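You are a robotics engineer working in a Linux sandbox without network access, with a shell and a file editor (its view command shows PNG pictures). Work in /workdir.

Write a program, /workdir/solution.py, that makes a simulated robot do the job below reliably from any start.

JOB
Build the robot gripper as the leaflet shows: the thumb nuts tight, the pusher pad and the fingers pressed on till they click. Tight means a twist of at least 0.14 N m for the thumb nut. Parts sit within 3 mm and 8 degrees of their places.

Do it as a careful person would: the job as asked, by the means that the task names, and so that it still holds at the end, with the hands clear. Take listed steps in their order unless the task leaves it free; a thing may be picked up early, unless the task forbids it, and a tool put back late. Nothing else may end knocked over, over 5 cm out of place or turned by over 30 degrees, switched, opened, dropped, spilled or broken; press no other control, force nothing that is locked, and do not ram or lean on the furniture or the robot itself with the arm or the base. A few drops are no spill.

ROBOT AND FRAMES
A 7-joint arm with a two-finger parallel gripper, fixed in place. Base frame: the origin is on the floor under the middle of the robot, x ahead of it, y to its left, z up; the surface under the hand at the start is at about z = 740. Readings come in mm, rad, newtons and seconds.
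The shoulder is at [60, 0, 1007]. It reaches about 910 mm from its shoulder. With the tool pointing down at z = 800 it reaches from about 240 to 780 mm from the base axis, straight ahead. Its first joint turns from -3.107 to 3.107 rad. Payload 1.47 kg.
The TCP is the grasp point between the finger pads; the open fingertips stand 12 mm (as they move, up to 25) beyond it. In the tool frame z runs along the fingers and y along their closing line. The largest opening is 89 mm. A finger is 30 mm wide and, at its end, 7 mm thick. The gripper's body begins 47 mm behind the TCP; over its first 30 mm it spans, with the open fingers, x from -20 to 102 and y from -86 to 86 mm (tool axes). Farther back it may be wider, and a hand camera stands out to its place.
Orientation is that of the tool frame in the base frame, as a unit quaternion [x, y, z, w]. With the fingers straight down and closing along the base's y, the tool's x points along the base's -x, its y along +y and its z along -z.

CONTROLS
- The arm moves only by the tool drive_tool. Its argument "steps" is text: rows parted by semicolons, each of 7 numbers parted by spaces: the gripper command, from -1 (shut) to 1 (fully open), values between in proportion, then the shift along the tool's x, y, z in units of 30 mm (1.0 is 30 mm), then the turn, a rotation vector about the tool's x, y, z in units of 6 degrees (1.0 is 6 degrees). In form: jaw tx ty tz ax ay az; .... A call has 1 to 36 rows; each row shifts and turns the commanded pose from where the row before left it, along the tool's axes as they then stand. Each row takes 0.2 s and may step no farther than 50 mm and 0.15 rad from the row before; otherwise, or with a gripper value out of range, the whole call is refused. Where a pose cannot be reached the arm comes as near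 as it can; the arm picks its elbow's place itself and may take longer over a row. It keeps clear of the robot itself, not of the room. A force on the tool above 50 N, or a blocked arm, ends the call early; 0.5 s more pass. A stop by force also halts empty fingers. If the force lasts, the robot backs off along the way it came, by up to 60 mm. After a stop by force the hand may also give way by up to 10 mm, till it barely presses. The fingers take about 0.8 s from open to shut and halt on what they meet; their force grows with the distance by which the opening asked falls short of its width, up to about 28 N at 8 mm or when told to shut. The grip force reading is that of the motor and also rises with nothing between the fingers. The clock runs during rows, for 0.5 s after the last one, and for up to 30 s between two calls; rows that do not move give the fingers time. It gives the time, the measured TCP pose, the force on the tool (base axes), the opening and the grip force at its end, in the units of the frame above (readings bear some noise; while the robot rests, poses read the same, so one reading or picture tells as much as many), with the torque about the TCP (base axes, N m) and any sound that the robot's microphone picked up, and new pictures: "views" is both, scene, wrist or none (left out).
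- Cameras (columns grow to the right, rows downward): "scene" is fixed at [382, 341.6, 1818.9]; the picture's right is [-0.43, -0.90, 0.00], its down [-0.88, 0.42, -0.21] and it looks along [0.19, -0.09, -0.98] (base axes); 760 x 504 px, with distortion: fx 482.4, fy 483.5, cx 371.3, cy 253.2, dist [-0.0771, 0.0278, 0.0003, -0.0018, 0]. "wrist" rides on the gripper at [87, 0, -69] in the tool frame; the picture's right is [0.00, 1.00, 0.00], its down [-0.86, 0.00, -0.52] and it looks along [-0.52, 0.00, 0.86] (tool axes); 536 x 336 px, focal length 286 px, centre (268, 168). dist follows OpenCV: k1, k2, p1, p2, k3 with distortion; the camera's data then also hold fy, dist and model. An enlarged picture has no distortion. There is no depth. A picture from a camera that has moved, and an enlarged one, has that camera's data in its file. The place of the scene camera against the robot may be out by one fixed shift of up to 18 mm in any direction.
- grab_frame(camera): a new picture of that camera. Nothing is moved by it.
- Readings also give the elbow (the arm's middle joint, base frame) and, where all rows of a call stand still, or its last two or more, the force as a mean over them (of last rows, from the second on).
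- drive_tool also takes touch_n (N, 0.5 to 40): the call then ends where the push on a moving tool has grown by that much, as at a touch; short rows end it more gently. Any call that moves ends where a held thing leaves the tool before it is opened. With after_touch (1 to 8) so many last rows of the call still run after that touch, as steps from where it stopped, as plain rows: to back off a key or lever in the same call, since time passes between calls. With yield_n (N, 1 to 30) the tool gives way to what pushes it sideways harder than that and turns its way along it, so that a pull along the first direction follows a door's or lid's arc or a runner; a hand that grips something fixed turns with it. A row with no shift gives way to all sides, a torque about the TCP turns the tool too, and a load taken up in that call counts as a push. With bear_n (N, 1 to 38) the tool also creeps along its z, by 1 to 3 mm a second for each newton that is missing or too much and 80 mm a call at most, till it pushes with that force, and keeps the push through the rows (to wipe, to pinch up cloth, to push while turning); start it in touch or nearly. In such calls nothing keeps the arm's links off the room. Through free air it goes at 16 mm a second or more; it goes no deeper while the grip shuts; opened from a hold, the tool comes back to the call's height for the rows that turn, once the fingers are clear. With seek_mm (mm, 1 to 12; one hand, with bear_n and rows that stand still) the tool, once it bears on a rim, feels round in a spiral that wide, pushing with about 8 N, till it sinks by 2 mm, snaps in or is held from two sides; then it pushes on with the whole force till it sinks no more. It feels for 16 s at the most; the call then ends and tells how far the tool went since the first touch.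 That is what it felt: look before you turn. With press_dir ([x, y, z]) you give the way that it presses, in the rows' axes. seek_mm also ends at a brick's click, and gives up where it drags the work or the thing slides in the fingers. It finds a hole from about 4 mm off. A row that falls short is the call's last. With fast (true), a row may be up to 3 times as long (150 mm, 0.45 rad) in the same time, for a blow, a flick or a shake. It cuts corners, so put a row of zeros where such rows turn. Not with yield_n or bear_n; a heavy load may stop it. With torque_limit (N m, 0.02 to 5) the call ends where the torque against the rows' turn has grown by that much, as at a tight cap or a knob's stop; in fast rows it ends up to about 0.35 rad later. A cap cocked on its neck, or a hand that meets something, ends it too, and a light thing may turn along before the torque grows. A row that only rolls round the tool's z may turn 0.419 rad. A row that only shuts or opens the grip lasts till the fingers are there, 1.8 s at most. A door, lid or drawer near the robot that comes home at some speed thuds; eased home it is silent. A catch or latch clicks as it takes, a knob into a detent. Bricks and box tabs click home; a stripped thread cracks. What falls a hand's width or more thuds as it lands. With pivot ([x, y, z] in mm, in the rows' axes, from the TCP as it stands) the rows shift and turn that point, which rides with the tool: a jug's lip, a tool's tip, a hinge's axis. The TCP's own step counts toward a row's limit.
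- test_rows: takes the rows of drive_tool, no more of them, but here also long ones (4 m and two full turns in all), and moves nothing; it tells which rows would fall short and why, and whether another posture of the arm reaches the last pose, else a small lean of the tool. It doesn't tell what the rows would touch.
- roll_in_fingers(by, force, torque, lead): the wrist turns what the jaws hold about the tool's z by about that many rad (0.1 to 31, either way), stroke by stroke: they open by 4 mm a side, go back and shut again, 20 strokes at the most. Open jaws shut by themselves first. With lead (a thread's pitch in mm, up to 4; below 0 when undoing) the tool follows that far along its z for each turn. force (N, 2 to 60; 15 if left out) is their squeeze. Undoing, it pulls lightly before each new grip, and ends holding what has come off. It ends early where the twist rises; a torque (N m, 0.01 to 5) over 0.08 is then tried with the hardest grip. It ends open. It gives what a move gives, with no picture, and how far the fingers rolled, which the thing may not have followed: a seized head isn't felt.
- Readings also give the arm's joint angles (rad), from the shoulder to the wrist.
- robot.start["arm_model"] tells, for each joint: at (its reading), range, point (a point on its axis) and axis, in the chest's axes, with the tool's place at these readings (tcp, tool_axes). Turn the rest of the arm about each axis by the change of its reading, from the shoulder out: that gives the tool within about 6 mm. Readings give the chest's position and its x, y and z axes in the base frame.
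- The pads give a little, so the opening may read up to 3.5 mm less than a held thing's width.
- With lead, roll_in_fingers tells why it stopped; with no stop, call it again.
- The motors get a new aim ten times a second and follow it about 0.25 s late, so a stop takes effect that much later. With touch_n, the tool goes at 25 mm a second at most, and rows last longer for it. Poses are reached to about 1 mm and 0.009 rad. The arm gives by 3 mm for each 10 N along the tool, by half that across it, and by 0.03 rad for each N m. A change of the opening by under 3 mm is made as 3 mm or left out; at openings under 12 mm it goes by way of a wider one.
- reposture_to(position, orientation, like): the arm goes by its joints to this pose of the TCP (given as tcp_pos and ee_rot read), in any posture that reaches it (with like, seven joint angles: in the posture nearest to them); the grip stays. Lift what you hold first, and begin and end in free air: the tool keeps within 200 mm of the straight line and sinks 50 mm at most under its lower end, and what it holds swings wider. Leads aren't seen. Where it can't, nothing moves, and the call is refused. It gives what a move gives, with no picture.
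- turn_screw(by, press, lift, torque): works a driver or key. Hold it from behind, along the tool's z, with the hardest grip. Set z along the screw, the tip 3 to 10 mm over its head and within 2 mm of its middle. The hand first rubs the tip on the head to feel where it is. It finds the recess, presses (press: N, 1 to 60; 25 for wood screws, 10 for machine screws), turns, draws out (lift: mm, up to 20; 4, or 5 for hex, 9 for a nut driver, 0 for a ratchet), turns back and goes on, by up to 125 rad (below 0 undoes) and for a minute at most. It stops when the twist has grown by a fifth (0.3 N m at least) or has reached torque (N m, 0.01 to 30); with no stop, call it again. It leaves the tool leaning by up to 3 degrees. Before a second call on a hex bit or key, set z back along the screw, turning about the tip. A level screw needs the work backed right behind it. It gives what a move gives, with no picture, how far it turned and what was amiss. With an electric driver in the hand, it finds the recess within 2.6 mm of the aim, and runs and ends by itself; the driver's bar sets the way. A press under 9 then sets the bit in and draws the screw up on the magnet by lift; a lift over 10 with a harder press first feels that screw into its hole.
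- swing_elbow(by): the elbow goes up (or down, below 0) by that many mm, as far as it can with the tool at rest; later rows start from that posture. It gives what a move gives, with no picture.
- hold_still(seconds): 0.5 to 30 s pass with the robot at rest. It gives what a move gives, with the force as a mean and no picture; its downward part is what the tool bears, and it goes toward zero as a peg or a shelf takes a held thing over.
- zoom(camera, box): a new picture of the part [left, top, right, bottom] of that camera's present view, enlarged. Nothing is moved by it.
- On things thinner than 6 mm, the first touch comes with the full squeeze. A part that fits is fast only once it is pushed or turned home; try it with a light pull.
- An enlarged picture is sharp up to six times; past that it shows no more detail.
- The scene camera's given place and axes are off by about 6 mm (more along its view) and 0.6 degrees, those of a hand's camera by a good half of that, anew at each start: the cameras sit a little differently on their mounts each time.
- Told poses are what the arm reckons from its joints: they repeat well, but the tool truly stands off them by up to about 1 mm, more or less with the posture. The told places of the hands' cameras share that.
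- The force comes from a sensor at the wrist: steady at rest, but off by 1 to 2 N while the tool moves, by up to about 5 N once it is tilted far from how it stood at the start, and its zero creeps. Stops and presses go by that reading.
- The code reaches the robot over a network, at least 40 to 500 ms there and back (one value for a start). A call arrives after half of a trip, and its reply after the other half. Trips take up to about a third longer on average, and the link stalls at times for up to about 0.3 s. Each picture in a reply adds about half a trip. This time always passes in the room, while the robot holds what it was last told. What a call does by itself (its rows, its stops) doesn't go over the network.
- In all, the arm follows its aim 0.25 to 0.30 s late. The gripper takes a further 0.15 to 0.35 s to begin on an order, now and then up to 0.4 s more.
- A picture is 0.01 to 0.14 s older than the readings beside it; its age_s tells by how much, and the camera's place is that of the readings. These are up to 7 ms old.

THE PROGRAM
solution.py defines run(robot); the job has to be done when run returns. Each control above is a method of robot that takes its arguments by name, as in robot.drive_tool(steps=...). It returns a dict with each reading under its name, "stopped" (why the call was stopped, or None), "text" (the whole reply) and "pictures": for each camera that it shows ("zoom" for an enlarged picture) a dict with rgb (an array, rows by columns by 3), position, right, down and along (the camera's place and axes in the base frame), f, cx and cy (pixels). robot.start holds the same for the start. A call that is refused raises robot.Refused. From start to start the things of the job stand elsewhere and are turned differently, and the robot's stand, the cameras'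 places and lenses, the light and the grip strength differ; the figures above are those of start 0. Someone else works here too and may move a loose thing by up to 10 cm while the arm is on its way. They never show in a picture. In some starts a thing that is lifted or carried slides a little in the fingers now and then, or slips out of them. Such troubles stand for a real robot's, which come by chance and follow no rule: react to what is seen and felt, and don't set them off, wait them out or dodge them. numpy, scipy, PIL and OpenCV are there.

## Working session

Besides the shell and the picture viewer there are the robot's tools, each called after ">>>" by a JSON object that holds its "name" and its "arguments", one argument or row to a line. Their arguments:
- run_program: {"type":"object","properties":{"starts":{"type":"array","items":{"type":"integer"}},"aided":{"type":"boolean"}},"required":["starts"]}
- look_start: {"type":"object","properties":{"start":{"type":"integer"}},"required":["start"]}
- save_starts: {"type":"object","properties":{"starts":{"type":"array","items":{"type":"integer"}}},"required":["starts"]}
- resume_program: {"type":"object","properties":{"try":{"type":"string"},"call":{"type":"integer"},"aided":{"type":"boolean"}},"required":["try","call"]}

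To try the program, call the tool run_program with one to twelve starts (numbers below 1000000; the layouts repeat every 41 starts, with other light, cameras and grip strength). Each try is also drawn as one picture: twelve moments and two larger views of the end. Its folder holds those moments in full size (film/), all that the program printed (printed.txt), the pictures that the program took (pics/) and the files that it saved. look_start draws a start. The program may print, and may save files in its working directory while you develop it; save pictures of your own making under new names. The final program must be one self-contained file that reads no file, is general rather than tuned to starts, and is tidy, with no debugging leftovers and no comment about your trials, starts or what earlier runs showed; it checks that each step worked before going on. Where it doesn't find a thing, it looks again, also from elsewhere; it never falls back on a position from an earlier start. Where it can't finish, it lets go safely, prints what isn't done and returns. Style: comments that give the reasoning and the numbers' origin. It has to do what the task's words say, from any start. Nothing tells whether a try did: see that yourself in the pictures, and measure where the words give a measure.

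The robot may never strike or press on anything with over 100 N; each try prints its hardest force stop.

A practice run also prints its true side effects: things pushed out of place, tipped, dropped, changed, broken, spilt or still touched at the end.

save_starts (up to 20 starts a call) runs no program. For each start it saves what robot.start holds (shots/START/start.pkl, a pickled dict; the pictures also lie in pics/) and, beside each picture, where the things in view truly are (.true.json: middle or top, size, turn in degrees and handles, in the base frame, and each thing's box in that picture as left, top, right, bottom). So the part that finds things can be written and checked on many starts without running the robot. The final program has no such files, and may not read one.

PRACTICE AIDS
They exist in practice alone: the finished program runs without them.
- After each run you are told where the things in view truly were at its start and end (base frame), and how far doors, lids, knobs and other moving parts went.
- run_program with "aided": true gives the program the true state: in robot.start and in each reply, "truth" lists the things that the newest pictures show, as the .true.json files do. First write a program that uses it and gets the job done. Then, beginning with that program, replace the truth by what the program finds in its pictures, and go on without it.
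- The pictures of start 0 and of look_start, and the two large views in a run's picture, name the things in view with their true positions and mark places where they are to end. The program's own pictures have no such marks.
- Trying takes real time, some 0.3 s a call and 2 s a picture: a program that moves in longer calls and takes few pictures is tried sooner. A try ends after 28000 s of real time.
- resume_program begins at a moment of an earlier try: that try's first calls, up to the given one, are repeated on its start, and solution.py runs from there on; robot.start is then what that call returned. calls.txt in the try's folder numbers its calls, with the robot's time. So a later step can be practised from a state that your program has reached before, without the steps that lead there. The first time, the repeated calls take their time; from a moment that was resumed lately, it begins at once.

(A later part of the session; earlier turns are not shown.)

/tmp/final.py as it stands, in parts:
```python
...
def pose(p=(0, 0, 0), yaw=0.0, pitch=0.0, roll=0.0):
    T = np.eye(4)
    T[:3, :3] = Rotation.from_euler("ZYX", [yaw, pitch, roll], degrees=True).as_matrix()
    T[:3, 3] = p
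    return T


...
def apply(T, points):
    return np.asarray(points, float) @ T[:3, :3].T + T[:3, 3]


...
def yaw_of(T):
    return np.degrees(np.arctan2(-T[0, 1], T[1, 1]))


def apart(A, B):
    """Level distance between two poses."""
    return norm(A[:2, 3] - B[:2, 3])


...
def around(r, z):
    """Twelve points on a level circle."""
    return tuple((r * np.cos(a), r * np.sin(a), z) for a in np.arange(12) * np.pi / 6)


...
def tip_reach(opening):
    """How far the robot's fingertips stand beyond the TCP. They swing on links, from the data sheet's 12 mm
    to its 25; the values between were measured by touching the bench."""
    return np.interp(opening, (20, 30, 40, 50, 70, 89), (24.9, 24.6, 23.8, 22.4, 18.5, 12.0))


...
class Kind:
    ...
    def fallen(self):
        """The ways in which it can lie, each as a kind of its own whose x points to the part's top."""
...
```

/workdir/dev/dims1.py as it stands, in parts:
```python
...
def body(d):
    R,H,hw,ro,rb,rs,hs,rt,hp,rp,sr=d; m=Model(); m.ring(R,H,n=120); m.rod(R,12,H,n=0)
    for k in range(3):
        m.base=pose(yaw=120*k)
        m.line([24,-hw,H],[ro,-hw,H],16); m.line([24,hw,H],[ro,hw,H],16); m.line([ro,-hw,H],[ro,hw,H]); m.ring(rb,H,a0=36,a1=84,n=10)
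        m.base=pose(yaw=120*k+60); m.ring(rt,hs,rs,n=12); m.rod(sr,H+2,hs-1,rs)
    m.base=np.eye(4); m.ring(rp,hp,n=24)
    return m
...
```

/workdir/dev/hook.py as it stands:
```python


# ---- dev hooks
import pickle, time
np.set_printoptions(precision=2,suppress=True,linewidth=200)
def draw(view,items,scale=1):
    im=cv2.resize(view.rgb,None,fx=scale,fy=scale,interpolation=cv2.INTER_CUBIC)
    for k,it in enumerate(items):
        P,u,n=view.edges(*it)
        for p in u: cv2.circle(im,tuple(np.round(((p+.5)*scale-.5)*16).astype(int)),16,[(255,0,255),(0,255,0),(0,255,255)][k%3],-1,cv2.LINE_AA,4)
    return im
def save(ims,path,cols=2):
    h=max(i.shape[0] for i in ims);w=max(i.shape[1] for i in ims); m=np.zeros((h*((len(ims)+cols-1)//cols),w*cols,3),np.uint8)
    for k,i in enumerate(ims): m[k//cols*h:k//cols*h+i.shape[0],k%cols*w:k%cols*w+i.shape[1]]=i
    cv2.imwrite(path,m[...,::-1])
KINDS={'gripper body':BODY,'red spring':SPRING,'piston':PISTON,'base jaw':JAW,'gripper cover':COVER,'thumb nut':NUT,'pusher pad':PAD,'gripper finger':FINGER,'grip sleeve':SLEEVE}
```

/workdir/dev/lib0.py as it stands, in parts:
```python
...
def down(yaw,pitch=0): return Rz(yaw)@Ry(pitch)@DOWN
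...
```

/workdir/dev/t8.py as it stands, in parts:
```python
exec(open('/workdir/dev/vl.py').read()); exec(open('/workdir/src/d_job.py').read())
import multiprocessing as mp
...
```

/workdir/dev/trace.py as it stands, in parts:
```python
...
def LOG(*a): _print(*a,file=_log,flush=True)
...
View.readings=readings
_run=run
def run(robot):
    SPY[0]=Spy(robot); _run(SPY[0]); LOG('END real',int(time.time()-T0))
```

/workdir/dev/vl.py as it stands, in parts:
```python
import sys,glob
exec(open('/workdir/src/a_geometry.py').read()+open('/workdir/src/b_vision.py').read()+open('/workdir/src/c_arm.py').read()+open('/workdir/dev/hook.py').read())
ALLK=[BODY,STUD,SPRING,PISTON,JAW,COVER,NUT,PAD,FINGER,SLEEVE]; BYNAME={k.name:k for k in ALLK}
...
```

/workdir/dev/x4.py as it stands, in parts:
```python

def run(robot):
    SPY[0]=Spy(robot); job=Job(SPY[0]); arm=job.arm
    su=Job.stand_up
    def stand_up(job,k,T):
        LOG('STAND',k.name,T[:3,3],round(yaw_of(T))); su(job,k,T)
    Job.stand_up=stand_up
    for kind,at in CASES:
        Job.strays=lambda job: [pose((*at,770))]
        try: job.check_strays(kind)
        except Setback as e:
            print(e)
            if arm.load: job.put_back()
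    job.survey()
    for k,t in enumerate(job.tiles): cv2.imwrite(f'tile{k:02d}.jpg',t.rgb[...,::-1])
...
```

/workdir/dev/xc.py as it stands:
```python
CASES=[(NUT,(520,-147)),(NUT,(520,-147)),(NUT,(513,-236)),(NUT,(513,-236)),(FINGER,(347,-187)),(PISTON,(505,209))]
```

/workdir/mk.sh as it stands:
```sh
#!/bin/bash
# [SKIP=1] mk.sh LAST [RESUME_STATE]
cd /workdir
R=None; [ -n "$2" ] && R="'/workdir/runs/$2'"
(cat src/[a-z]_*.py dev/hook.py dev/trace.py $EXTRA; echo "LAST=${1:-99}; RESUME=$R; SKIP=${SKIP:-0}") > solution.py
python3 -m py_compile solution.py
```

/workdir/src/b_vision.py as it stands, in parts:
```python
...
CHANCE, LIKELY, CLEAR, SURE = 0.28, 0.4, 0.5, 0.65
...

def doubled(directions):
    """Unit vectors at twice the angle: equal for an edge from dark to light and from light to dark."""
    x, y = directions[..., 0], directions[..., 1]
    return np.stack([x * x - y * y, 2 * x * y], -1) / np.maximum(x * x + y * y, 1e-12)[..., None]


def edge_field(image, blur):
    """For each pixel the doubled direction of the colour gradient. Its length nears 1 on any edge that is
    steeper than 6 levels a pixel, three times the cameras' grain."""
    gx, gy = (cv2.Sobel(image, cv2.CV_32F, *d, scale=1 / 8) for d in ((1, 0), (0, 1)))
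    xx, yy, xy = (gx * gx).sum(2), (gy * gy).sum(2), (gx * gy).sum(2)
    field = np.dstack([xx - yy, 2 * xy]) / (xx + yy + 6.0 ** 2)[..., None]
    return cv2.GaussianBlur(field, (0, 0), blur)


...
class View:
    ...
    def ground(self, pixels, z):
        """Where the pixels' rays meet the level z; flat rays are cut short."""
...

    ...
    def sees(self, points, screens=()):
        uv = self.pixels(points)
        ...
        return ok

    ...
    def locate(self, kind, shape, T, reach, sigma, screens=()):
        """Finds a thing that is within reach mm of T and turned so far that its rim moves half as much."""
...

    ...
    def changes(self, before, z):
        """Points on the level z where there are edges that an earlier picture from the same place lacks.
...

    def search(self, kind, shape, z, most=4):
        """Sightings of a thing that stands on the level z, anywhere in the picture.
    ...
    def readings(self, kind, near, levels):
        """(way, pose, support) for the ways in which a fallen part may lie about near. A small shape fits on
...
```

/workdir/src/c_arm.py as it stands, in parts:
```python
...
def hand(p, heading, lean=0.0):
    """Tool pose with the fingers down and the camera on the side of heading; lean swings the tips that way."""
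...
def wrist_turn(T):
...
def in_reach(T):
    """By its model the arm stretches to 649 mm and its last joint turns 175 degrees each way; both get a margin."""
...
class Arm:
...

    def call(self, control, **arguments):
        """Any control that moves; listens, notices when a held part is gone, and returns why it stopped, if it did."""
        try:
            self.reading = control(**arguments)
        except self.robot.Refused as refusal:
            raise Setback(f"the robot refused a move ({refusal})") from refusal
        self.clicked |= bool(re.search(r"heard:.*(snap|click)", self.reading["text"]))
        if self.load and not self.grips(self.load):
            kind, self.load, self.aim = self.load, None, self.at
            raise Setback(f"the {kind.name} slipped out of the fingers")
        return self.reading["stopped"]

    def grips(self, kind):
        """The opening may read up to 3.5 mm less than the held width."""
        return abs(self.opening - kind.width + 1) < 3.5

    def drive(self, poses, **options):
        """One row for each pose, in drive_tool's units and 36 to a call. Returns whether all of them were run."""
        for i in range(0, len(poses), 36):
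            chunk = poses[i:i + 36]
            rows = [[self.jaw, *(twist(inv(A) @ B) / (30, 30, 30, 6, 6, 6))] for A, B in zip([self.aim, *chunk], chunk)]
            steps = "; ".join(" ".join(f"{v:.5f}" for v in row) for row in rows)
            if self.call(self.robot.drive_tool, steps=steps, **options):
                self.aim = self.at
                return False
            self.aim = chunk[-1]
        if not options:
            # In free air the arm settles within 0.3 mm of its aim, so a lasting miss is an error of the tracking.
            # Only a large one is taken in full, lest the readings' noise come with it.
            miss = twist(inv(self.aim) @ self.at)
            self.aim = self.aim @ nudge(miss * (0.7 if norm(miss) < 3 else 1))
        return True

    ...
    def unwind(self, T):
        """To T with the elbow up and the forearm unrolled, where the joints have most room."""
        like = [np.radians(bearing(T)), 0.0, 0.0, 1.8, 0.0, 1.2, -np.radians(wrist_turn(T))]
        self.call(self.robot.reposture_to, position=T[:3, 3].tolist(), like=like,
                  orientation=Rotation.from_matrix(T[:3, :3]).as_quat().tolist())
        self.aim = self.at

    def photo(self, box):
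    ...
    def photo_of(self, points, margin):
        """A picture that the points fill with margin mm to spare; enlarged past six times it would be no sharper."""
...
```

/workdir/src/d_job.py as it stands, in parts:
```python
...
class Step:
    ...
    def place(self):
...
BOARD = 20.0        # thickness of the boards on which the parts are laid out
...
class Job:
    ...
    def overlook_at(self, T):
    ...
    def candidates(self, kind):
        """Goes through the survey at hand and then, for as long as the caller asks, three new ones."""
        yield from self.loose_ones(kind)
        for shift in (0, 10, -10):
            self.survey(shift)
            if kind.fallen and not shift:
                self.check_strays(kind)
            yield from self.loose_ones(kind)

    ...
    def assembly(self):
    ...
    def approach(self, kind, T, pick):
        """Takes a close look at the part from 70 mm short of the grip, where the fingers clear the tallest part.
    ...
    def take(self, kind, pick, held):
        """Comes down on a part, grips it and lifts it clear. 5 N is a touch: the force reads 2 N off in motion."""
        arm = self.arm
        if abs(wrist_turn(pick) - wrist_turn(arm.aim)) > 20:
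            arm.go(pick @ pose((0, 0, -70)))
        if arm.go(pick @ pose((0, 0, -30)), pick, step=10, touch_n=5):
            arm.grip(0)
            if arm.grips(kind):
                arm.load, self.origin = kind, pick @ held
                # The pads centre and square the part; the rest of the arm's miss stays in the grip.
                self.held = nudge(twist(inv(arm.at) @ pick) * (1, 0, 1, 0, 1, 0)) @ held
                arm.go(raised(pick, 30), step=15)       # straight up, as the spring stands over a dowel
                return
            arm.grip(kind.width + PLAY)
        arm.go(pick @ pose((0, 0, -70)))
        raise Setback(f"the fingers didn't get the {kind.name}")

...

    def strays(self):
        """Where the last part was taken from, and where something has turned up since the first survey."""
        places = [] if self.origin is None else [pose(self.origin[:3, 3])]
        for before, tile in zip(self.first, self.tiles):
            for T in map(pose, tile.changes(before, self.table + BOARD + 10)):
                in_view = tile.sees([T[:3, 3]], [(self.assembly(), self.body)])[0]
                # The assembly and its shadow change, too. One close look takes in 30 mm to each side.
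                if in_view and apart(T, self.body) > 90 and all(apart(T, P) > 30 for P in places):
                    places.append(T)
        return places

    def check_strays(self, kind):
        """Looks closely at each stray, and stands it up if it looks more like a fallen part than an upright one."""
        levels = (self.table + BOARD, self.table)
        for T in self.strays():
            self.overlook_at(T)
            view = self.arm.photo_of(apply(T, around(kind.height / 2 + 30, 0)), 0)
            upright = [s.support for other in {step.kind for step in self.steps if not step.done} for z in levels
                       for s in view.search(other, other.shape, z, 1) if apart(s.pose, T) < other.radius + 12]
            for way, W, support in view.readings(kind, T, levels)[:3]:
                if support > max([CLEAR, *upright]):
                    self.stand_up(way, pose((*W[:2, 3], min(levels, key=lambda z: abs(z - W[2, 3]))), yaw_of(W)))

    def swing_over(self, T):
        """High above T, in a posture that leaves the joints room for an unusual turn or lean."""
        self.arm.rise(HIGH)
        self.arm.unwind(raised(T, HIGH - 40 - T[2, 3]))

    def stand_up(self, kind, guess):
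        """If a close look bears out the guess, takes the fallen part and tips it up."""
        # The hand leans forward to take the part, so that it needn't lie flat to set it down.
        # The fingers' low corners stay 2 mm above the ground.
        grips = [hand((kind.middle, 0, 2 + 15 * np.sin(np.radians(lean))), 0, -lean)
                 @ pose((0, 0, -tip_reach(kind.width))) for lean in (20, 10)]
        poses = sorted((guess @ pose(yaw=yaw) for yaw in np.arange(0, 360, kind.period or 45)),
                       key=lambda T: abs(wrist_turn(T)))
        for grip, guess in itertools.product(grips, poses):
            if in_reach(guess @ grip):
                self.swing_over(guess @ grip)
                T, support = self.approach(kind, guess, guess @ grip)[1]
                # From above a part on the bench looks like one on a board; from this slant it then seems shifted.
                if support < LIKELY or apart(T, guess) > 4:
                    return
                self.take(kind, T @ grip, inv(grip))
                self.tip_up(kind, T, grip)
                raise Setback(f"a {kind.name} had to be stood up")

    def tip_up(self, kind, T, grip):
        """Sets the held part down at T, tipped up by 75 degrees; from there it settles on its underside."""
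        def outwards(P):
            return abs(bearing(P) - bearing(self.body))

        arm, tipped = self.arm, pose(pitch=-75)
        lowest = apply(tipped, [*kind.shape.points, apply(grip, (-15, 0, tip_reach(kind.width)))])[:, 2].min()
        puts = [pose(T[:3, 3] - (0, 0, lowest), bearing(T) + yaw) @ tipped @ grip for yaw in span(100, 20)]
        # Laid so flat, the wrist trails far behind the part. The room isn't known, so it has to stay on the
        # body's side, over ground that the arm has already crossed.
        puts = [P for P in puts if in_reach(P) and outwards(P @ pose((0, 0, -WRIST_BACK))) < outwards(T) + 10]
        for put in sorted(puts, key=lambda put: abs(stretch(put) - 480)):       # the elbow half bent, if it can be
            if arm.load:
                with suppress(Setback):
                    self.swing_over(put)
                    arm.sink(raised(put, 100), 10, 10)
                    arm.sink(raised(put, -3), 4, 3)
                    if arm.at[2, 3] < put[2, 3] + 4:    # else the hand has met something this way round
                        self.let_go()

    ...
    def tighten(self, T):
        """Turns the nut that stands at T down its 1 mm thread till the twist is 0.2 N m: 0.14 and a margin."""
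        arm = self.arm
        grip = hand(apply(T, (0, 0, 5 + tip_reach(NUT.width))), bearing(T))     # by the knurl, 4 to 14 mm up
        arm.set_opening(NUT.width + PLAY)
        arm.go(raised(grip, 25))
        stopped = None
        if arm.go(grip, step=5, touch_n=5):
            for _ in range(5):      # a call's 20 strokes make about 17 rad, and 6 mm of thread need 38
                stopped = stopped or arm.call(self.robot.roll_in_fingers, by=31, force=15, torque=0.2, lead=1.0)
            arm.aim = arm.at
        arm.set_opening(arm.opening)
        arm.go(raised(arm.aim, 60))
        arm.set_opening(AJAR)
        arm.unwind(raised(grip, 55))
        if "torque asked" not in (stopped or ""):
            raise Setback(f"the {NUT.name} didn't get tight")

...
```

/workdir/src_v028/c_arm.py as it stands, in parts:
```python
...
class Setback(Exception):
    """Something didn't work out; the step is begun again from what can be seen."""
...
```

```bash
cd /workdir && python3 - <<'E'
def sub(p,a,b):
    s=open(p).read(); assert s.count(a)==1,a; open(p,'w').write(s.replace(a,b))
def cut(p,a,z,b):
    s=open(p).read(); i=s.index(a); j=s.index(z,i); open(p,'w').write(s[:i]+b+s[j:])
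A='src/c_arm.py'; J='src/d_job.py'
cut(A,'    def call(self','    def grips(','''    def call(self, control, aim=None, **arguments):
        """Any control that moves, to aim if that is known. Listens for a click, notices when a held part is gone,
        and returns why the call stopped, if it did."""
        try:
            self.reading = control(**arguments)
        except self.robot.Refused as refusal:
            raise Setback(f"the robot refused a move ({refusal})") from refusal
        self.aim = self.at if aim is None or self.reading["stopped"] else aim
        self.clicked |= bool(re.search(r"heard:.*(snap|click)", self.reading["text"]))
        if self.load and not self.grips(self.load):
            kind, self.load = self.load, None
            raise Setback(f"the {kind.name} slipped out of the fingers")
        return self.reading["stopped"]

''')
sub(A,'''            if self.call(self.robot.drive_tool, steps=steps, **options):
                self.aim = self.at
                return False
            self.aim = chunk[-1]
''','''            if self.call(self.robot.drive_tool, chunk[-1], steps=steps, **options):
                return False
''')
sub(A,'''as_quat().tolist())
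        self.aim = self.at
''','''as_quat().tolist())
''')
sub(J,'''lead=1.0)
            arm.aim = arm.at
''','''lead=1.0)
''')
sub(J,'''        arm = self.arm
        if abs(wrist_turn(pick) - wrist_turn(arm.aim)) > 20:''','''        arm, self.origin = self.arm, pick @ held
        if abs(wrist_turn(pick) - wrist_turn(arm.aim)) > 20:''')
sub(J,'arm.load, self.origin = kind, pick @ held','arm.load = kind')
cut(J,'    def strays(self):','    def swing_over(','''    def strays(self):
        """Where the last part was taken from, and where something has turned up since the first survey
        beside its way to the body; a part that falls from that height bounces or rolls up to about 120 mm."""
        places, way = [pose(self.origin[:3, 3])], np.linspace(self.origin[:2, 3], self.body[:2, 3])
        for before, tile in zip(self.first, self.tiles):
            for T in map(pose, tile.changes(before, self.table + BOARD + 10)):
                beside = norm(way - T[:2, 3], axis=1).min() < 120
                # The assembly and its shadow change, too. One close look takes in 30 mm to each side.
                clear = apart(T, self.body) > 90 and tile.sees([T[:3, 3]], [(self.assembly(), self.body)])[0]
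                if beside and clear and all(apart(T, P) > 30 for P in places):
                    places.append(T)
        return places

    def check_strays(self, kind):
        """Looks closely at each stray, and stands it up if it looks more like a fallen part than an upright one."""
        levels = (self.table + BOARD, self.table)
        for T in self.strays():
            self.overlook_at(T)
            view = self.arm.photo_of(apply(T, around(kind.height / 2 + 30, 0)), 0)
            upright = [(other, s) for other in {step.kind for step in self.steps if not step.done} for z in levels
                       for s in view.search(other, other.shape, z, 2)]
            for way, W, support in view.readings(kind, T, levels)[:3]:
                rivals = [s.support for other, s in upright if apart(s.pose, W) < other.radius + 12]
                if support > max([CLEAR, *rivals]):
                    level = min(levels, key=lambda z: abs(z - W[2, 3]))
                    self.stand_up(kind, way, pose((*W[:2, 3], level), yaw_of(W)))

''')
cut(J,'    def stand_up(','    def tip_up(','''    def stand_up(self, kind, way, guess):
        """If a close look bears out that the part lies that way, takes it and tips it up."""
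        # The hand leans forward to take the part, so that it needn't lie flat to set it down.
        # The fingers' low corners stay 2 mm above the ground.
        grips = [hand((way.middle, 0, 2 + 15 * np.sin(np.radians(lean))), 0, -lean)
                 @ pose((0, 0, -tip_reach(way.width))) for lean in (20, 10)]
        poses = sorted((guess @ pose(yaw=yaw) for yaw in np.arange(0, 360, way.period or 45)),
                       key=lambda T: abs(wrist_turn(T)))
        for grip, guess in itertools.product(grips, poses):
            if in_reach(guess @ grip):
                self.swing_over(guess @ grip)
                view, (T, support) = self.approach(way, guess, guess @ grip)
                upright = view.locate(kind, kind.shape, guess, 8, (3, 3, 0, 0, 0, 5))
                # From above a part on the bench looks like one on a board; from this slant it then seems shifted.
                if support < max(LIKELY, upright.support) or apart(T, guess) > 4:
                    return
                self.take(way, T @ grip, inv(grip))
                self.tip_up(way, T, grip)
                raise Setback(f"a {way.name} had to be stood up")

''')
sub(J,'if kind.fallen and not shift:','if kind.fallen and self.origin is not None and not shift:')
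sub('src/b_vision.py','steeper than 6 levels a pixel, three times the cameras\' grain.','steeper than 6 levels a pixel, well above the cameras\' grain of 1 to 2.')
sub('dev/x4.py',"def stand_up(job,k,T):\n        LOG('STAND',k.name,T[:3,3],round(yaw_of(T))); su(job,k,T)","def stand_up(job,k,w,T):\n        su(job,k,w,T)")
sub('dev/trace.py',"_run=run\n","_su=Job.stand_up\ndef su(job,k,w,T): LOG('STAND',k.name,k.fallen.index(w),T[:3,3],round(yaw_of(T))); _su(job,k,w,T)\nJob.stand_up=su\n_run=run\n")
E
awk 'length>120{print FILENAME": "FNR": "length}' src/*.py
echo "CASES=[(NUT,(520,-147)),(NUT,(520,-147)),(NUT,(513,-236)),(NUT,(513,-236)),(NUT,(538,-346)),(FINGER,(347,-187)),(FINGER,(376,-251)),(JAW,(442,353))]" > dev/xc.py; EXTRA="dev/x4.py dev/xc.py" ./mk.sh 99 022_start13/laid.pkl
```

```text
(no output)
```

>>> {"name": "resume_program", "arguments": {
  "try": "022_start13",
  "call": 166
}}

```text
start 13: the program ran to its end; ended at 695 s after 83 calls; force stops 0; side effects: none; picture: runs/030_start13/film.png
truly, at the start (base frame, mm): gripper body middle [517.0, 59.0, 780.0], turned 56.0 degrees; red spring middle [614.0, 240.0, 777.0], turned -100.0 degrees; piston middle [535.0, 254.0, 796.0], turned -100.0 degrees; base jaw middle [462.0, 449.0, 779.0], turned -100.0 degrees; grip sleeve middle [448.0, -181.0, 770.0], turned -86.0 degrees; base jaw middle [448.0, 365.0, 779.0], turned -100.0 degrees; grip sleeve middle [453.0, -266.0, 770.0], turned -86.0 degrees; base jaw middle [433.0, 282.0, 779.0], turned -100.0 degrees; grip sleeve middle [458.0, -351.0, 770.0], turned -86.0 degrees; gripper cover middle [588.0, 387.0, 770.0], turned -100.0 degrees; gripper finger middle [368.0, -186.0, 778.0], turned -86.0 degrees; thumb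 nut middle [528.0, -176.0, 767.0], turned -86.0 degrees; gripper finger middle [373.0, -271.0, 778.0], turned -86.0 degrees; thumb nut middle [533.0, -261.0, 767.0], turned -86.0 degrees; gripper finger middle [378.0, -356.0, 778.0], turned -86.0 degrees; thumb nut middle [538.0, -346.0, 767.0], turned -86.0 degrees
truly, at the end (base frame, mm): gripper body middle [517.0, 59.0, 780.0], turned 56.0 degrees; red spring middle [593.0, 261.0, 777.0], turned -111.0 degrees; piston middle [505.0, 209.0, 768.0], turned -1.0 degrees; base jaw middle [462.0, 449.0, 779.0], turned -100.0 degrees; grip sleeve middle [423.0, -186.0, 770.0], turned -102.0 degrees; base jaw middle [442.0, 353.0, 770.0], turned 146.0 degrees; grip sleeve middle [427.0, -259.0, 770.0], turned -118.0 degrees; base jaw middle [421.0, 263.0, 773.0], turned -115.0 degrees; grip sleeve middle [458.0, -351.0, 770.0], turned -86.0 degrees; gripper cover middle [588.0, 387.0, 770.0], turned -100.0 degrees; gripper finger middle [351.0, -169.0, 778.0], turned 87.0 degrees; thumb nut middle [520.0, -147.0, 767.0], turned 172.0 degrees; gripper finger middle [375.0, -247.0, 768.0], turned -17.0 degrees; thumb nut middle [520.0, -212.0, 767.0], turned 18.0 degrees; gripper finger middle [358.0, -342.0, 768.0], turned -136.0 degrees; thumb nut middle [538.0, -346.0, 767.0], turned -86.0 degrees
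#192 a fallen thumb nut had to be stood up
#212 a fallen finger had to be stood up
#220 the fingers didn't get the fallen finger
```

```bash
cd /workdir && grep -E "stray|STAND|!!!|  v0" runs/030_start13/trace.txt | cut -c1-90
```

```text
stray thumb nut [ 520. -147.] U=0.77 1@21 0.73 | 1@1 0.72 | 0@21 0.44
  v001 fallen thumb nut sup=0.73 at=[ 520.49 -145.86  761.01] yaw=0.0 d=[ 0. -0.  0. -0. -
stray thumb nut [ 520. -147.] U=0.85 1@21 0.76 | 1@1 0.71 | 0@21 0.44
  v002 fallen thumb nut sup=0.76 at=[ 520.86 -145.65  761.04] yaw=-0.0 d=[ 0.  0.  0.  0. 
stray thumb nut [ 513. -236.] U=0.62 1@21 0.70 | 1@1 0.49 | 0@1 0.45
  v003 fallen thumb nut sup=0.70 at=[ 512.98 -234.68  761.  ] yaw=-0.0 d=[ 0.  0.  0. -0. 
STAND thumb nut 1 [ 512.98 -234.68  761.15] 0
  v004 fallen thumb nut sup=0.47 at=[ 513.24 -235.06  761.15] yaw=135.0 d=[-0.45  0.08  0.
  v005 thumb nut sup=0.49 at=[ 511.03 -233.07  761.15] yaw=135.0 d=[ 2.52  0.25  0.    0. 
stray thumb nut [ 513. -236.] U=0.71 1@21 0.75 | 1@1 0.75 | 0@1 0.42
  v006 fallen thumb nut sup=0.75 at=[ 512.9  -234.73  761.16] yaw=-0.0 d=[-0.  0.  0.  0. 
STAND thumb nut 1 [ 512.9  -234.73  761.15] 0
  v007 fallen thumb nut sup=0.47 at=[ 513.03 -234.87  761.15] yaw=135.0 d=[-0.2   0.01  0.
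  v008 thumb nut sup=0.45 at=[ 510.36 -232.33  761.15] yaw=135.0 d=[3.49 0.1  0.   0.   0.
!!! a fallen thumb nut had to be stood up
stray thumb nut [ 538. -346.] U=0.99 1@21 0.71 | 1@1 0.42 | 0@21 0.29
  v009 fallen thumb nut sup=0.71 at=[ 538.67 -344.54  760.62] yaw=0.0 d=[-0.  0.  0.  0.  
stray finger [ 347. -187.] U=0.26 0@21 0.70 | 0@1 0.70 | 2@21 0.71
  v010 fallen finger sup=0.70 at=[ 347.83 -185.94  760.78] yaw=-171.1 d=[ 0. -0.  0.  0. -
STAND finger 0 [ 347.83 -185.94  761.15] -171
  v011 fallen finger sup=0.58 at=[ 348.65 -185.82  761.15] yaw=-169.8 d=[-0.83  0.    0.  
  v012 finger sup=0.24 at=[ 346.25 -183.08  761.15] yaw=-171.3 d=[ 1.11 -3.07  0.    0.   
!!! a fallen finger had to be stood up
stray finger [ 376. -251.] U=0.46 2@21 0.67 | 3@21 0.66 | 3@2 0.66
  v013 fallen finger sup=0.67 at=[ 369.11 -242.71  761.47] yaw=72.4 d=[-0.  0.  0. -0. -0.
STAND finger 2 [ 369.11 -242.71  761.15] 72
  v014 fallen finger sup=0.45 at=[ 369.35 -243.68  761.15] yaw=72.8 d=[-0.85 -0.52  0.    
  v015 finger sup=0.17 at=[ 369.05 -244.95  761.15] yaw=69.8 d=[-2.15 -0.62  0.    0.    0
!!! the fingers didn't get the fallen finger
stray jaw [442. 353.] U=0.25 5@21 0.64 | 0@20 0.54 | 1@1 0.49
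  v016 fallen jaw sup=0.64 at=[441.55 354.3  760.6 ] yaw=-124.5 d=[ 0.  0.  0.  0.  0. -0.
STAND jaw 5 [441.55 354.3  761.15] -125
STAND jaw 0 [441.97 357.34 761.15] 55
  v017 fallen jaw sup=0.09 at=[437.3  363.76 761.15] yaw=46.8 d=[ 2.63  7.49  0.    0.    
  v018 jaw sup=0.14 at=[431.99 357.18 761.15] yaw=51.6 d=[-5.8   8.11  0.    0.    0.   -3
```

```bash
cd /workdir && python3 - <<'E'
def sub(p,a,b):
    s=open(p).read(); assert s.count(a)==1,a; open(p,'w').write(s.replace(a,b))
J='src/d_job.py'
sub(J,'if support > max([CLEAR, *rivals]):','if lies(way, support, rivals):')
sub(J,'if support < max(LIKELY, upright.support) or apart(T, guess) > 4:','if not lies(way, support, [upright.support]) or apart(T, guess) > 4:')
sub('src/b_vision.py','''def doubled(directions):''','''def lies(way, support, rivals):
    """Whether a fallen part's support beats that of upright ones in its place. Upside down (and so round),
    a part shows nearly all the edges of an upright one as well, so there a tie within 0.15 counts."""
    return support + 0.15 * (not way.period) > max([CLEAR, *rivals])


def doubled(directions):''')
E
echo "CASES=[(NUT,(520,-147)),(NUT,(520,-147)),(NUT,(513,-236)),(NUT,(513,-236)),(NUT,(538,-346)),(FINGER,(376,-251))]" > dev/xc.py; EXTRA="dev/x4.py dev/xc.py" ./mk.sh 99 022_start13/laid.pkl
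```

```text
(no output)
```

>>> {"name": "resume_program", "arguments": {
  "try": "022_start13",
  "call": 166
}}

```text
start 13: the program ran to its end; ended at 766 s after 113 calls; force stops 0; side effects: none; picture: runs/031_start13/film.png
truly, at the start (base frame, mm): gripper body middle [517.0, 59.0, 780.0], turned 56.0 degrees; red spring middle [614.0, 240.0, 777.0], turned -100.0 degrees; piston middle [535.0, 254.0, 796.0], turned -100.0 degrees; base jaw middle [462.0, 449.0, 779.0], turned -100.0 degrees; grip sleeve middle [448.0, -181.0, 770.0], turned -86.0 degrees; base jaw middle [448.0, 365.0, 779.0], turned -100.0 degrees; grip sleeve middle [453.0, -266.0, 770.0], turned -86.0 degrees; base jaw middle [433.0, 282.0, 779.0], turned -100.0 degrees; grip sleeve middle [458.0, -351.0, 770.0], turned -86.0 degrees; gripper cover middle [588.0, 387.0, 770.0], turned -100.0 degrees; gripper finger middle [368.0, -186.0, 778.0], turned -86.0 degrees; thumb nut middle [528.0, -176.0, 767.0], turned -86.0 degrees; gripper finger middle [373.0, -271.0, 778.0], turned -86.0 degrees; thumb nut middle [533.0, -261.0, 767.0], turned -86.0 degrees; gripper finger middle [378.0, -356.0, 778.0], turned -86.0 degrees; thumb nut middle [538.0, -346.0, 767.0], turned -86.0 degrees
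truly, at the end (base frame, mm): gripper body middle [517.0, 59.0, 780.0], turned 56.0 degrees; red spring middle [593.0, 261.0, 777.0], turned -111.0 degrees; piston middle [505.0, 209.0, 768.0], turned -1.0 degrees; base jaw middle [462.0, 449.0, 779.0], turned -100.0 degrees; grip sleeve middle [423.0, -186.0, 770.0], turned -102.0 degrees; base jaw middle [442.0, 353.0, 770.0], turned 146.0 degrees; grip sleeve middle [427.0, -259.0, 770.0], turned -118.0 degrees; base jaw middle [421.0, 263.0, 773.0], turned -115.0 degrees; grip sleeve middle [458.0, -351.0, 770.0], turned -86.0 degrees; gripper cover middle [588.0, 387.0, 770.0], turned -100.0 degrees; gripper finger middle [347.0, -187.0, 775.0], turned -170.0 degrees; thumb nut middle [533.0, -118.0, 749.0], turned 131.0 degrees; gripper finger middle [383.0, -240.0, 778.0], turned 132.0 degrees; thumb nut middle [519.0, -216.0, 767.0], turned 6.0 degrees; gripper finger middle [358.0, -342.0, 768.0], turned -136.0 degrees; thumb nut middle [538.0, -346.0, 767.0], turned -86.0 degrees
#182 a fallen thumb nut had to be stood up
#198 a fallen thumb nut had to be stood up
#218 a fallen thumb nut had to be stood up
#234 a fallen thumb nut had to be stood up
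#256 a fallen finger had to be stood up
```

```bash
cd /workdir && grep -E "stray|STAND|!!!" runs/031_start13/trace.txt | cut -c1-90; ./mk.sh
```

```text
stray thumb nut [ 520. -147.] U=0.75 1@21 0.76 | 1@1 0.71 | 0@1 0.45
STAND thumb nut 1 [ 520.6  -145.93  761.15] 0
!!! a fallen thumb nut had to be stood up
stray thumb nut [ 520. -147.] U=0.39 0@21 0.79 | 0@2 0.68 | 1@21 0.44
STAND thumb nut 0 [ 525.77 -137.92  761.15] -115
!!! a fallen thumb nut had to be stood up
stray thumb nut [ 513. -236.] U=0.76 1@1 0.77 | 1@21 0.73 | 0@21 0.38
STAND thumb nut 1 [ 513.21 -233.8   741.15] 0
STAND thumb nut 1 [ 512.97 -234.39  761.15] 0
!!! a fallen thumb nut had to be stood up
stray thumb nut [ 513. -236.] U=0.38 0@21 0.85 | 0@1 0.64 | 0@21 0.50
STAND thumb nut 0 [ 515.76 -225.91  761.15] -108
!!! a fallen thumb nut had to be stood up
stray thumb nut [ 538. -346.] U=1.00 1@21 0.71 | 1@2 0.44 | 0@1 0.30
stray finger [ 376. -251.] U=0.47 2@21 0.70 | 3@21 0.71 | 2@1 0.63
STAND finger 2 [ 369.02 -242.84  761.15] 72
STAND finger 3 [ 375.66 -244.76  761.15] 72
!!! a fallen finger had to be stood up
```

>>> {"name": "run_program", "arguments": {
  "starts": [18,10,41,44,47,48,52,57]
}}

```text
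start 18: the program ran to its end; ended at 1447 s after 469 calls; force stops 0; side effects: none; picture: runs/032_start18/film.png
truly, at the start (base frame, mm): gripper body middle [475.0, 21.0, 780.0], turned -5.0 degrees; red spring middle [616.0, 185.0, 777.0], turned -83.0 degrees; piston middle [536.0, 176.0, 796.0], turned -83.0 degrees; base jaw middle [411.0, 343.0, 779.0], turned -83.0 degrees; grip sleeve middle [497.0, -206.0, 770.0], turned -92.0 degrees; base jaw middle [421.0, 259.0, 779.0], turned -83.0 degrees; grip sleeve middle [494.0, -291.0, 770.0], turned -92.0 degrees; base jaw middle [431.0, 174.0, 779.0], turned -83.0 degrees; grip sleeve middle [491.0, -376.0, 770.0], turned -92.0 degrees; gripper cover middle [550.0, 319.0, 770.0], turned -83.0 degrees; gripper finger middle [417.0, -203.0, 778.0], turned -92.0 degrees; thumb nut middle [577.0, -208.0, 767.0], turned -92.0 degrees; gripper finger middle [414.0, -288.0, 778.0], turned -92.0 degrees; thumb nut middle [574.0, -293.0, 767.0], turned -92.0 degrees; gripper finger middle [411.0, -373.0, 778.0], turned -92.0 degrees; thumb nut middle [571.0, -378.0, 767.0], turned -92.0 degrees
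truly, at the end (base frame, mm): gripper body middle [475.0, 21.0, 780.0], turned -5.0 degrees; base jaw middle [443.0, 5.0, 807.0], turned -154.0 degrees; grip sleeve middle [503.0, 1.0, 844.0], turned -100.0 degrees; base jaw middle [477.0, 56.0, 807.0], turned 85.0 degrees; grip sleeve middle [477.0, 54.0, 844.0], turned 30.0 degrees; base jaw middle [504.0, 1.0, 807.0], turned -34.0 degrees; grip sleeve middle [444.0, 6.0, 844.0], turned -23.0 degrees; gripper cover middle [475.0, 21.0, 814.0], turned -125.0 degrees; gripper finger middle [508.0, -2.0, 837.0], turned -33.0 degrees; thumb nut middle [438.0, 46.0, 819.0], turned -124.0 degrees; gripper finger middle [478.0, 61.0, 837.0], turned 86.0 degrees; thumb nut middle [471.0, -24.0, 819.0], turned 173.0 degrees; gripper finger middle [438.0, 3.0, 837.0], turned -154.0 degrees; thumb nut middle [515.0, 40.0, 819.0], turned -57.0 degrees; pusher pad middle [475.0, 21.0, 837.0], turned -144.0 degrees; gripper parts board middle [511.0, 269.0, 755.0], turned -83.0 degrees
#52 Setback: the piston slipped out of the fingers.
#361 Setback: the finger slipped out of the fingers.
#468 The gripper is built.

start 10: the program ran to its end; ended at 1155 s after 394 calls; force stops 0; side effects: none; picture: runs/032_start10/film.png
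truly, at the start (base frame, mm): gripper body middle [551.0, 18.0, 780.0], turned 40.0 degrees; red spring middle [683.0, 228.0, 777.0], turned -93.0 degrees; piston middle [603.0, 232.0, 796.0], turned -93.0 degrees; base jaw middle [506.0, 417.0, 779.0], turned -93.0 degrees; grip sleeve middle [606.0, -244.0, 770.0], turned -122.0 degrees; base jaw middle [502.0, 332.0, 779.0], turned -93.0 degrees; grip sleeve middle [561.0, -317.0, 770.0], turned -122.0 degrees; base jaw middle [498.0, 247.0, 779.0], turned -93.0 degrees; grip sleeve middle [516.0, -389.0, 770.0], turned -122.0 degrees; gripper cover middle [639.0, 370.0, 770.0], turned -93.0 degrees; gripper finger middle [537.0, -202.0, 778.0], turned -122.0 degrees; thumb nut middle [674.0, -286.0, 767.0], turned -122.0 degrees; gripper finger middle [493.0, -274.0, 778.0], turned -122.0 degrees; thumb nut middle [629.0, -359.0, 767.0], turned -122.0 degrees; gripper finger middle [448.0, -347.0, 778.0], turned -122.0 degrees; thumb nut middle [584.0, -431.0, 767.0], turned -122.0 degrees
truly, at the end (base frame, mm): gripper body middle [551.0, 18.0, 780.0], turned 40.0 degrees; base jaw middle [539.0, -16.0, 807.0], turned -110.0 degrees; grip sleeve middle [585.0, 24.0, 844.0], turned -89.0 degrees; base jaw middle [529.0, 44.0, 807.0], turned 130.0 degrees; grip sleeve middle [530.0, 43.0, 844.0], turned -141.0 degrees; base jaw middle [587.0, 24.0, 807.0], turned 10.0 degrees; grip sleeve middle [540.0, -14.0, 844.0], turned 29.0 degrees; gripper cover middle [552.0, 18.0, 814.0], turned -80.0 degrees; gripper finger middle [592.0, 25.0, 837.0], turned 9.0 degrees; thumb nut middle [507.0, 10.0, 819.0], turned -114.0 degrees; gripper finger middle [525.0, 48.0, 837.0], turned 129.0 degrees; thumb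 nut middle [580.0, -17.0, 819.0], turned -163.0 degrees; gripper finger middle [537.0, -21.0, 837.0], turned -110.0 degrees; thumb nut middle [566.0, 60.0, 819.0], turned -37.0 degrees; pusher pad middle [552.0, 18.0, 837.0], turned -115.0 degrees; gripper fittings board middle [561.0, -317.0, 750.0], turned -122.0 degrees
#346 Setback: the sleeve slipped out of the fingers.
#393 The gripper is built.

start 41: the program ran to its end; ended at 1242 s after 453 calls; force stops 0; side effects: none; picture: runs/032_start41/film.png
truly, at the start (base frame, mm): gripper body middle [655.0, 87.0, 780.0], turned -36.0 degrees; red spring middle [754.0, 341.0, 777.0], turned -86.0 degrees; piston middle [674.0, 336.0, 796.0], turned -86.0 degrees; base jaw middle [558.0, 509.0, 779.0], turned -86.0 degrees; grip sleeve middle [635.0, -133.0, 770.0], turned -95.0 degrees; base jaw middle [563.0, 424.0, 779.0], turned -86.0 degrees; grip sleeve middle [628.0, -218.0, 770.0], turned -95.0 degrees; base jaw middle [569.0, 339.0, 779.0], turned -86.0 degrees; grip sleeve middle [621.0, -303.0, 770.0], turned -95.0 degrees; gripper cover middle [695.0, 478.0, 770.0], turned -86.0 degrees; gripper finger middle [555.0, -127.0, 778.0], turned -95.0 degrees; thumb nut middle [715.0, -140.0, 767.0], turned -95.0 degrees; gripper finger middle [548.0, -211.0, 778.0], turned -95.0 degrees; thumb nut middle [707.0, -225.0, 767.0], turned -95.0 degrees; gripper finger middle [541.0, -296.0, 778.0], turned -95.0 degrees; thumb nut middle [700.0, -309.0, 767.0], turned -95.0 degrees
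truly, at the end (base frame, mm): gripper body middle [655.0, 87.0, 780.0], turned -36.0 degrees; base jaw middle [620.0, 90.0, 807.0], turned 173.0 degrees; grip sleeve middle [669.0, 56.0, 844.0], turned -136.0 degrees; base jaw middle [677.0, 116.0, 807.0], turned 54.0 degrees; grip sleeve middle [676.0, 114.0, 844.0], turned -18.0 degrees; grip sleeve middle [622.0, 90.0, 844.0], turned -77.0 degrees; gripper cover middle [656.0, 86.0, 814.0], turned -156.0 degrees; gripper finger middle [672.0, 50.0, 837.0], turned -67.0 degrees; thumb nut middle [637.0, 128.0, 819.0], turned -174.0 degrees; gripper finger middle [680.0, 120.0, 837.0], turned 52.0 degrees; thumb nut middle [629.0, 50.0, 819.0], turned -45.0 degrees; gripper finger middle [615.0, 91.0, 837.0], turned 172.0 degrees; thumb nut middle [700.0, 82.0, 819.0], turned -102.0 degrees; pusher pad middle [655.0, 87.0, 837.0], turned 173.0 degrees; robot gripper leaflet middle [946.0, 180.0, 873.0], turned -95.0 degrees; gripper fittings board middle [628.0, -218.0, 750.0], turned -95.0 degrees
#209 Setback: the thumb nut slipped out of the fingers.
#452 The gripper is built.

start 44: the program ran to its end; ended at 1154 s after 357 calls; force stops 0; side effects: none; picture: runs/032_start44/film.png
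truly, at the start (base frame, mm): gripper body middle [487.0, 59.0, 780.0], turned -135.0 degrees; red spring middle [646.0, 324.0, 777.0], turned -72.0 degrees; piston middle [570.0, 300.0, 796.0], turned -72.0 degrees; base jaw middle [416.0, 440.0, 779.0], turned -72.0 degrees; grip sleeve middle [542.0, -173.0, 770.0], turned -99.0 degrees; base jaw middle [441.0, 359.0, 779.0], turned -72.0 degrees; grip sleeve middle [529.0, -257.0, 770.0], turned -99.0 degrees; base jaw middle [467.0, 278.0, 779.0], turned -72.0 degrees; grip sleeve middle [517.0, -341.0, 770.0], turned -99.0 degrees; gripper cover middle [557.0, 442.0, 770.0], turned -72.0 degrees; gripper finger middle [463.0, -161.0, 778.0], turned -99.0 degrees; thumb nut middle [621.0, -184.0, 767.0], turned -99.0 degrees; gripper finger middle [450.0, -245.0, 778.0], turned -99.0 degrees; thumb nut middle [609.0, -268.0, 767.0], turned -99.0 degrees; gripper finger middle [438.0, -329.0, 778.0], turned -99.0 degrees; thumb nut middle [596.0, -352.0, 767.0], turned -99.0 degrees
truly, at the end (base frame, mm): gripper body middle [487.0, 60.0, 780.0], turned -135.0 degrees; base jaw middle [454.0, 50.0, 807.0], turned -165.0 degrees; grip sleeve middle [512.0, 36.0, 844.0], turned -123.0 degrees; base jaw middle [497.0, 94.0, 807.0], turned 75.0 degrees; grip sleeve middle [496.0, 92.0, 844.0], turned 7.0 degrees; base jaw middle [513.0, 34.0, 807.0], turned -45.0 degrees; grip sleeve middle [456.0, 51.0, 844.0], turned -55.0 degrees; gripper cover middle [487.0, 60.0, 814.0], turned -135.0 degrees; gripper finger middle [516.0, 31.0, 837.0], turned -45.0 degrees; thumb nut middle [455.0, 91.0, 819.0], turned -127.0 degrees; gripper finger middle [498.0, 99.0, 837.0], turned 75.0 degrees; thumb nut middle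 [531.0, 71.0, 819.0], turned -88.0 degrees; gripper finger middle [449.0, 49.0, 837.0], turned -165.0 degrees; thumb nut middle [475.0, 16.0, 819.0], turned -18.0 degrees; pusher pad middle [487.0, 60.0, 837.0], turned -153.0 degrees; gripper fittings board middle [529.0, -257.0, 750.0], turned -99.0 degrees
#356 The gripper is built.

start 47: the program ran to its end; ended at 869 s after 317 calls; force stops 0; side effects: none; picture: runs/032_start47/film.png
truly, at the start (base frame, mm): gripper body middle [636.0, 10.0, 780.0], turned 55.0 degrees; red spring middle [691.0, 201.0, 777.0], turned -104.0 degrees; piston middle [613.0, 220.0, 796.0], turned -104.0 degrees; base jaw middle [554.0, 419.0, 779.0], turned -104.0 degrees; grip sleeve middle [551.0, -239.0, 770.0], turned -80.0 degrees; base jaw middle [534.0, 337.0, 779.0], turned -104.0 degrees; grip sleeve middle [566.0, -323.0, 770.0], turned -80.0 degrees; base jaw middle [514.0, 254.0, 779.0], turned -104.0 degrees; grip sleeve middle [580.0, -406.0, 770.0], turned -80.0 degrees; gripper cover middle [676.0, 349.0, 770.0], turned -104.0 degrees; gripper finger middle [472.0, -253.0, 778.0], turned -80.0 degrees; thumb nut middle [630.0, -225.0, 767.0], turned -80.0 degrees; gripper finger middle [487.0, -337.0, 778.0], turned -80.0 degrees; thumb nut middle [644.0, -309.0, 767.0], turned -80.0 degrees; gripper finger middle [502.0, -420.0, 778.0], turned -80.0 degrees; thumb nut middle [659.0, -393.0, 767.0], turned -80.0 degrees
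truly, at the end (base frame, mm): gripper body middle [636.0, 10.0, 780.0], turned 55.0 degrees; piston middle [636.0, 10.0, 802.0], turned -101.0 degrees; base jaw middle [633.0, -26.0, 807.0], turned -95.0 degrees; grip sleeve middle [551.0, -239.0, 770.0], turned -80.0 degrees; base jaw middle [607.0, 30.0, 807.0], turned 145.0 degrees; grip sleeve middle [566.0, -323.0, 770.0], turned -80.0 degrees; base jaw middle [668.0, 25.0, 807.0], turned 25.0 degrees; grip sleeve middle [580.0, -406.0, 770.0], turned -80.0 degrees; gripper cover middle [636.0, 10.0, 814.0], turned 175.0 degrees; gripper finger middle [472.0, -253.0, 778.0], turned -80.0 degrees; thumb nut middle [572.0, -23.0, 767.0], turned -57.0 degrees; gripper finger middle [487.0, -337.0, 778.0], turned -80.0 degrees; thumb nut middle [595.0, -9.0, 819.0], turned -54.0 degrees; gripper finger middle [502.0, -420.0, 778.0], turned -80.0 degrees; thumb nut middle [673.0, -16.0, 819.0], turned -108.0 degrees; pusher pad middle [580.0, 279.0, 768.0], turned -104.0 degrees
#144 Setback: the thumb nut slipped out of the fingers.
#317 Stopped: no thumb nut was found within reach. Not done: thumb nut, pusher pad, finger, finger, finger, sleeve, sleeve, sleeve

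start 48: the program ran to its end; ended at 1164 s after 349 calls; force stops 0; side effects: none; picture: runs/032_start48/film.png
truly, at the start (base frame, mm): gripper body middle [511.0, -30.0, 780.0], turned -5.0 degrees; red spring middle [670.0, 187.0, 777.0], turned -100.0 degrees; piston middle [591.0, 201.0, 796.0], turned -100.0 degrees; base jaw middle [519.0, 396.0, 779.0], turned -100.0 degrees; grip sleeve middle [573.0, -247.0, 770.0], turned -102.0 degrees; base jaw middle [504.0, 312.0, 779.0], turned -100.0 degrees; grip sleeve middle [555.0, -330.0, 770.0], turned -102.0 degrees; base jaw middle [490.0, 229.0, 779.0], turned -100.0 degrees; grip sleeve middle [538.0, -413.0, 770.0], turned -102.0 degrees; gripper cover middle [645.0, 333.0, 770.0], turned -100.0 degrees; gripper finger middle [495.0, -230.0, 778.0], turned -102.0 degrees; thumb nut middle [651.0, -264.0, 767.0], turned -102.0 degrees; gripper finger middle [477.0, -313.0, 778.0], turned -102.0 degrees; thumb nut middle [634.0, -347.0, 767.0], turned -102.0 degrees; gripper finger middle [459.0, -397.0, 778.0], turned -102.0 degrees; thumb nut middle [616.0, -430.0, 767.0], turned -102.0 degrees
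truly, at the end (base frame, mm): gripper body middle [510.0, -30.0, 780.0], turned -5.0 degrees; base jaw middle [540.0, -50.0, 807.0], turned -35.0 degrees; grip sleeve middle [513.0, 4.0, 844.0], turned 10.0 degrees; base jaw middle [478.0, -46.0, 807.0], turned -154.0 degrees; grip sleeve middle [480.0, -45.0, 844.0], turned -41.0 degrees; base jaw middle [513.0, 6.0, 807.0], turned 85.0 degrees; grip sleeve middle [539.0, -50.0, 844.0], turned -97.0 degrees; gripper cover middle [511.0, -30.0, 814.0], turned -125.0 degrees; gripper finger middle [514.0, 11.0, 837.0], turned 85.0 degrees; thumb nut middle [507.0, -75.0, 819.0], turned 170.0 degrees; gripper finger middle [473.0, -48.0, 837.0], turned -154.0 degrees; thumb nut middle [551.0, -11.0, 819.0], turned -64.0 degrees; gripper finger middle [544.0, -53.0, 837.0], turned -35.0 degrees; thumb nut middle [473.0, -5.0, 819.0], turned -128.0 degrees; pusher pad middle [510.0, -30.0, 837.0], turned -42.0 degrees; gripper fittings board middle [555.0, -330.0, 750.0], turned -102.0 degrees
#348 The gripper is built.

start 52: the program ran to its end; ended at 1272 s after 433 calls; force stops 0; side effects: none; picture: runs/032_start52/film.png
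truly, at the start (base frame, mm): gripper body middle [483.0, -10.0, 780.0], turned 137.0 degrees; red spring middle [628.0, 236.0, 777.0], turned -81.0 degrees; piston middle [549.0, 224.0, 796.0], turned -81.0 degrees; base jaw middle [419.0, 387.0, 779.0], turned -81.0 degrees; grip sleeve middle [505.0, -241.0, 770.0], turned -75.0 degrees; base jaw middle [431.0, 303.0, 779.0], turned -81.0 degrees; grip sleeve middle [527.0, -323.0, 770.0], turned -75.0 degrees; base jaw middle [444.0, 219.0, 779.0], turned -81.0 degrees; grip sleeve middle [549.0, -406.0, 770.0], turned -75.0 degrees; gripper cover middle [558.0, 367.0, 770.0], turned -81.0 degrees; gripper finger middle [428.0, -262.0, 778.0], turned -75.0 degrees; thumb nut middle [583.0, -221.0, 767.0], turned -75.0 degrees; gripper finger middle [450.0, -344.0, 778.0], turned -75.0 degrees; thumb nut middle [604.0, -303.0, 767.0], turned -75.0 degrees; gripper finger middle [471.0, -426.0, 778.0], turned -75.0 degrees; thumb nut middle [626.0, -385.0, 767.0], turned -75.0 degrees
truly, at the end (base frame, mm): gripper body middle [493.0, -7.0, 780.0], turned 144.0 degrees; base jaw middle [528.0, -11.0, 807.0], turned -6.0 degrees; grip sleeve middle [480.0, 24.0, 844.0], turned -112.0 degrees; base jaw middle [473.0, -36.0, 807.0], turned -126.0 degrees; grip sleeve middle [474.0, -34.0, 844.0], turned 15.0 degrees; base jaw middle [479.0, 26.0, 807.0], turned 115.0 degrees; grip sleeve middle [526.0, -11.0, 844.0], turned -39.0 degrees; gripper cover middle [493.0, -7.0, 814.0], turned -96.0 degrees; gripper finger middle [476.0, 30.0, 837.0], turned 115.0 degrees; thumb nut middle [511.0, -48.0, 819.0], turned -145.0 degrees; gripper finger middle [470.0, -40.0, 837.0], turned -126.0 degrees; thumb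 nut middle [520.0, 29.0, 819.0], turned -16.0 degrees; gripper finger middle [533.0, -11.0, 837.0], turned -5.0 degrees; thumb nut middle [448.0, -2.0, 819.0], turned -74.0 degrees; pusher pad middle [493.0, -7.0, 837.0], turned -178.0 degrees; robot gripper leaflet middle [855.0, 52.0, 873.0], turned -80.0 degrees
#200 Setback: the thumb nut didn't get tight.
#202 Setback: the body isn't where it was.
#239 Setback: the thumb nut isn't home.
#432 The gripper is built.

start 57: the program ran to its end; ended at 1135 s after 353 calls; force stops 0; side effects: none; picture: runs/032_start57/film.png
truly, at the start (base frame, mm): gripper body middle [596.0, 1.0, 780.0], turned 157.0 degrees; red spring middle [741.0, 214.0, 777.0], turned -80.0 degrees; piston middle [662.0, 199.0, 796.0], turned -80.0 degrees; base jaw middle [526.0, 358.0, 779.0], turned -80.0 degrees; grip sleeve middle [651.0, -213.0, 770.0], turned -99.0 degrees; base jaw middle [542.0, 274.0, 779.0], turned -80.0 degrees; grip sleeve middle [638.0, -297.0, 770.0], turned -99.0 degrees; base jaw middle [557.0, 190.0, 779.0], turned -80.0 degrees; grip sleeve middle [625.0, -381.0, 770.0], turned -99.0 degrees; gripper cover middle [666.0, 342.0, 770.0], turned -80.0 degrees; gripper finger middle [572.0, -201.0, 778.0], turned -99.0 degrees; thumb nut middle [730.0, -225.0, 767.0], turned -99.0 degrees; gripper finger middle [559.0, -285.0, 778.0], turned -99.0 degrees; thumb nut middle [717.0, -309.0, 767.0], turned -99.0 degrees; gripper finger middle [546.0, -369.0, 778.0], turned -99.0 degrees; thumb nut middle [704.0, -393.0, 767.0], turned -99.0 degrees
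truly, at the end (base frame, mm): gripper body middle [596.0, 1.0, 780.0], turned 157.0 degrees; base jaw middle [582.0, -32.0, 807.0], turned -113.0 degrees; grip sleeve middle [631.0, 4.0, 844.0], turned -71.0 degrees; base jaw middle [575.0, 30.0, 807.0], turned 127.0 degrees; grip sleeve middle [576.0, 29.0, 844.0], turned -124.0 degrees; base jaw middle [632.0, 5.0, 807.0], turned 7.0 degrees; grip sleeve middle [583.0, -30.0, 844.0], turned -2.0 degrees; gripper cover middle [596.0, 0.0, 814.0], turned -83.0 degrees; gripper finger middle [637.0, 5.0, 837.0], turned 7.0 degrees; thumb nut middle [551.0, -5.0, 819.0], turned -98.0 degrees; gripper finger middle [572.0, 34.0, 837.0], turned 127.0 degrees; thumb nut middle [623.0, -35.0, 819.0], turned -146.0 degrees; gripper finger middle [580.0, -36.0, 837.0], turned -114.0 degrees; thumb nut middle [614.0, 42.0, 819.0], turned -25.0 degrees; pusher pad middle [596.0, 0.0, 837.0], turned -97.0 degrees; gripper fittings board middle [638.0, -297.0, 750.0], turned -99.0 degrees
#352 The gripper is built.
```

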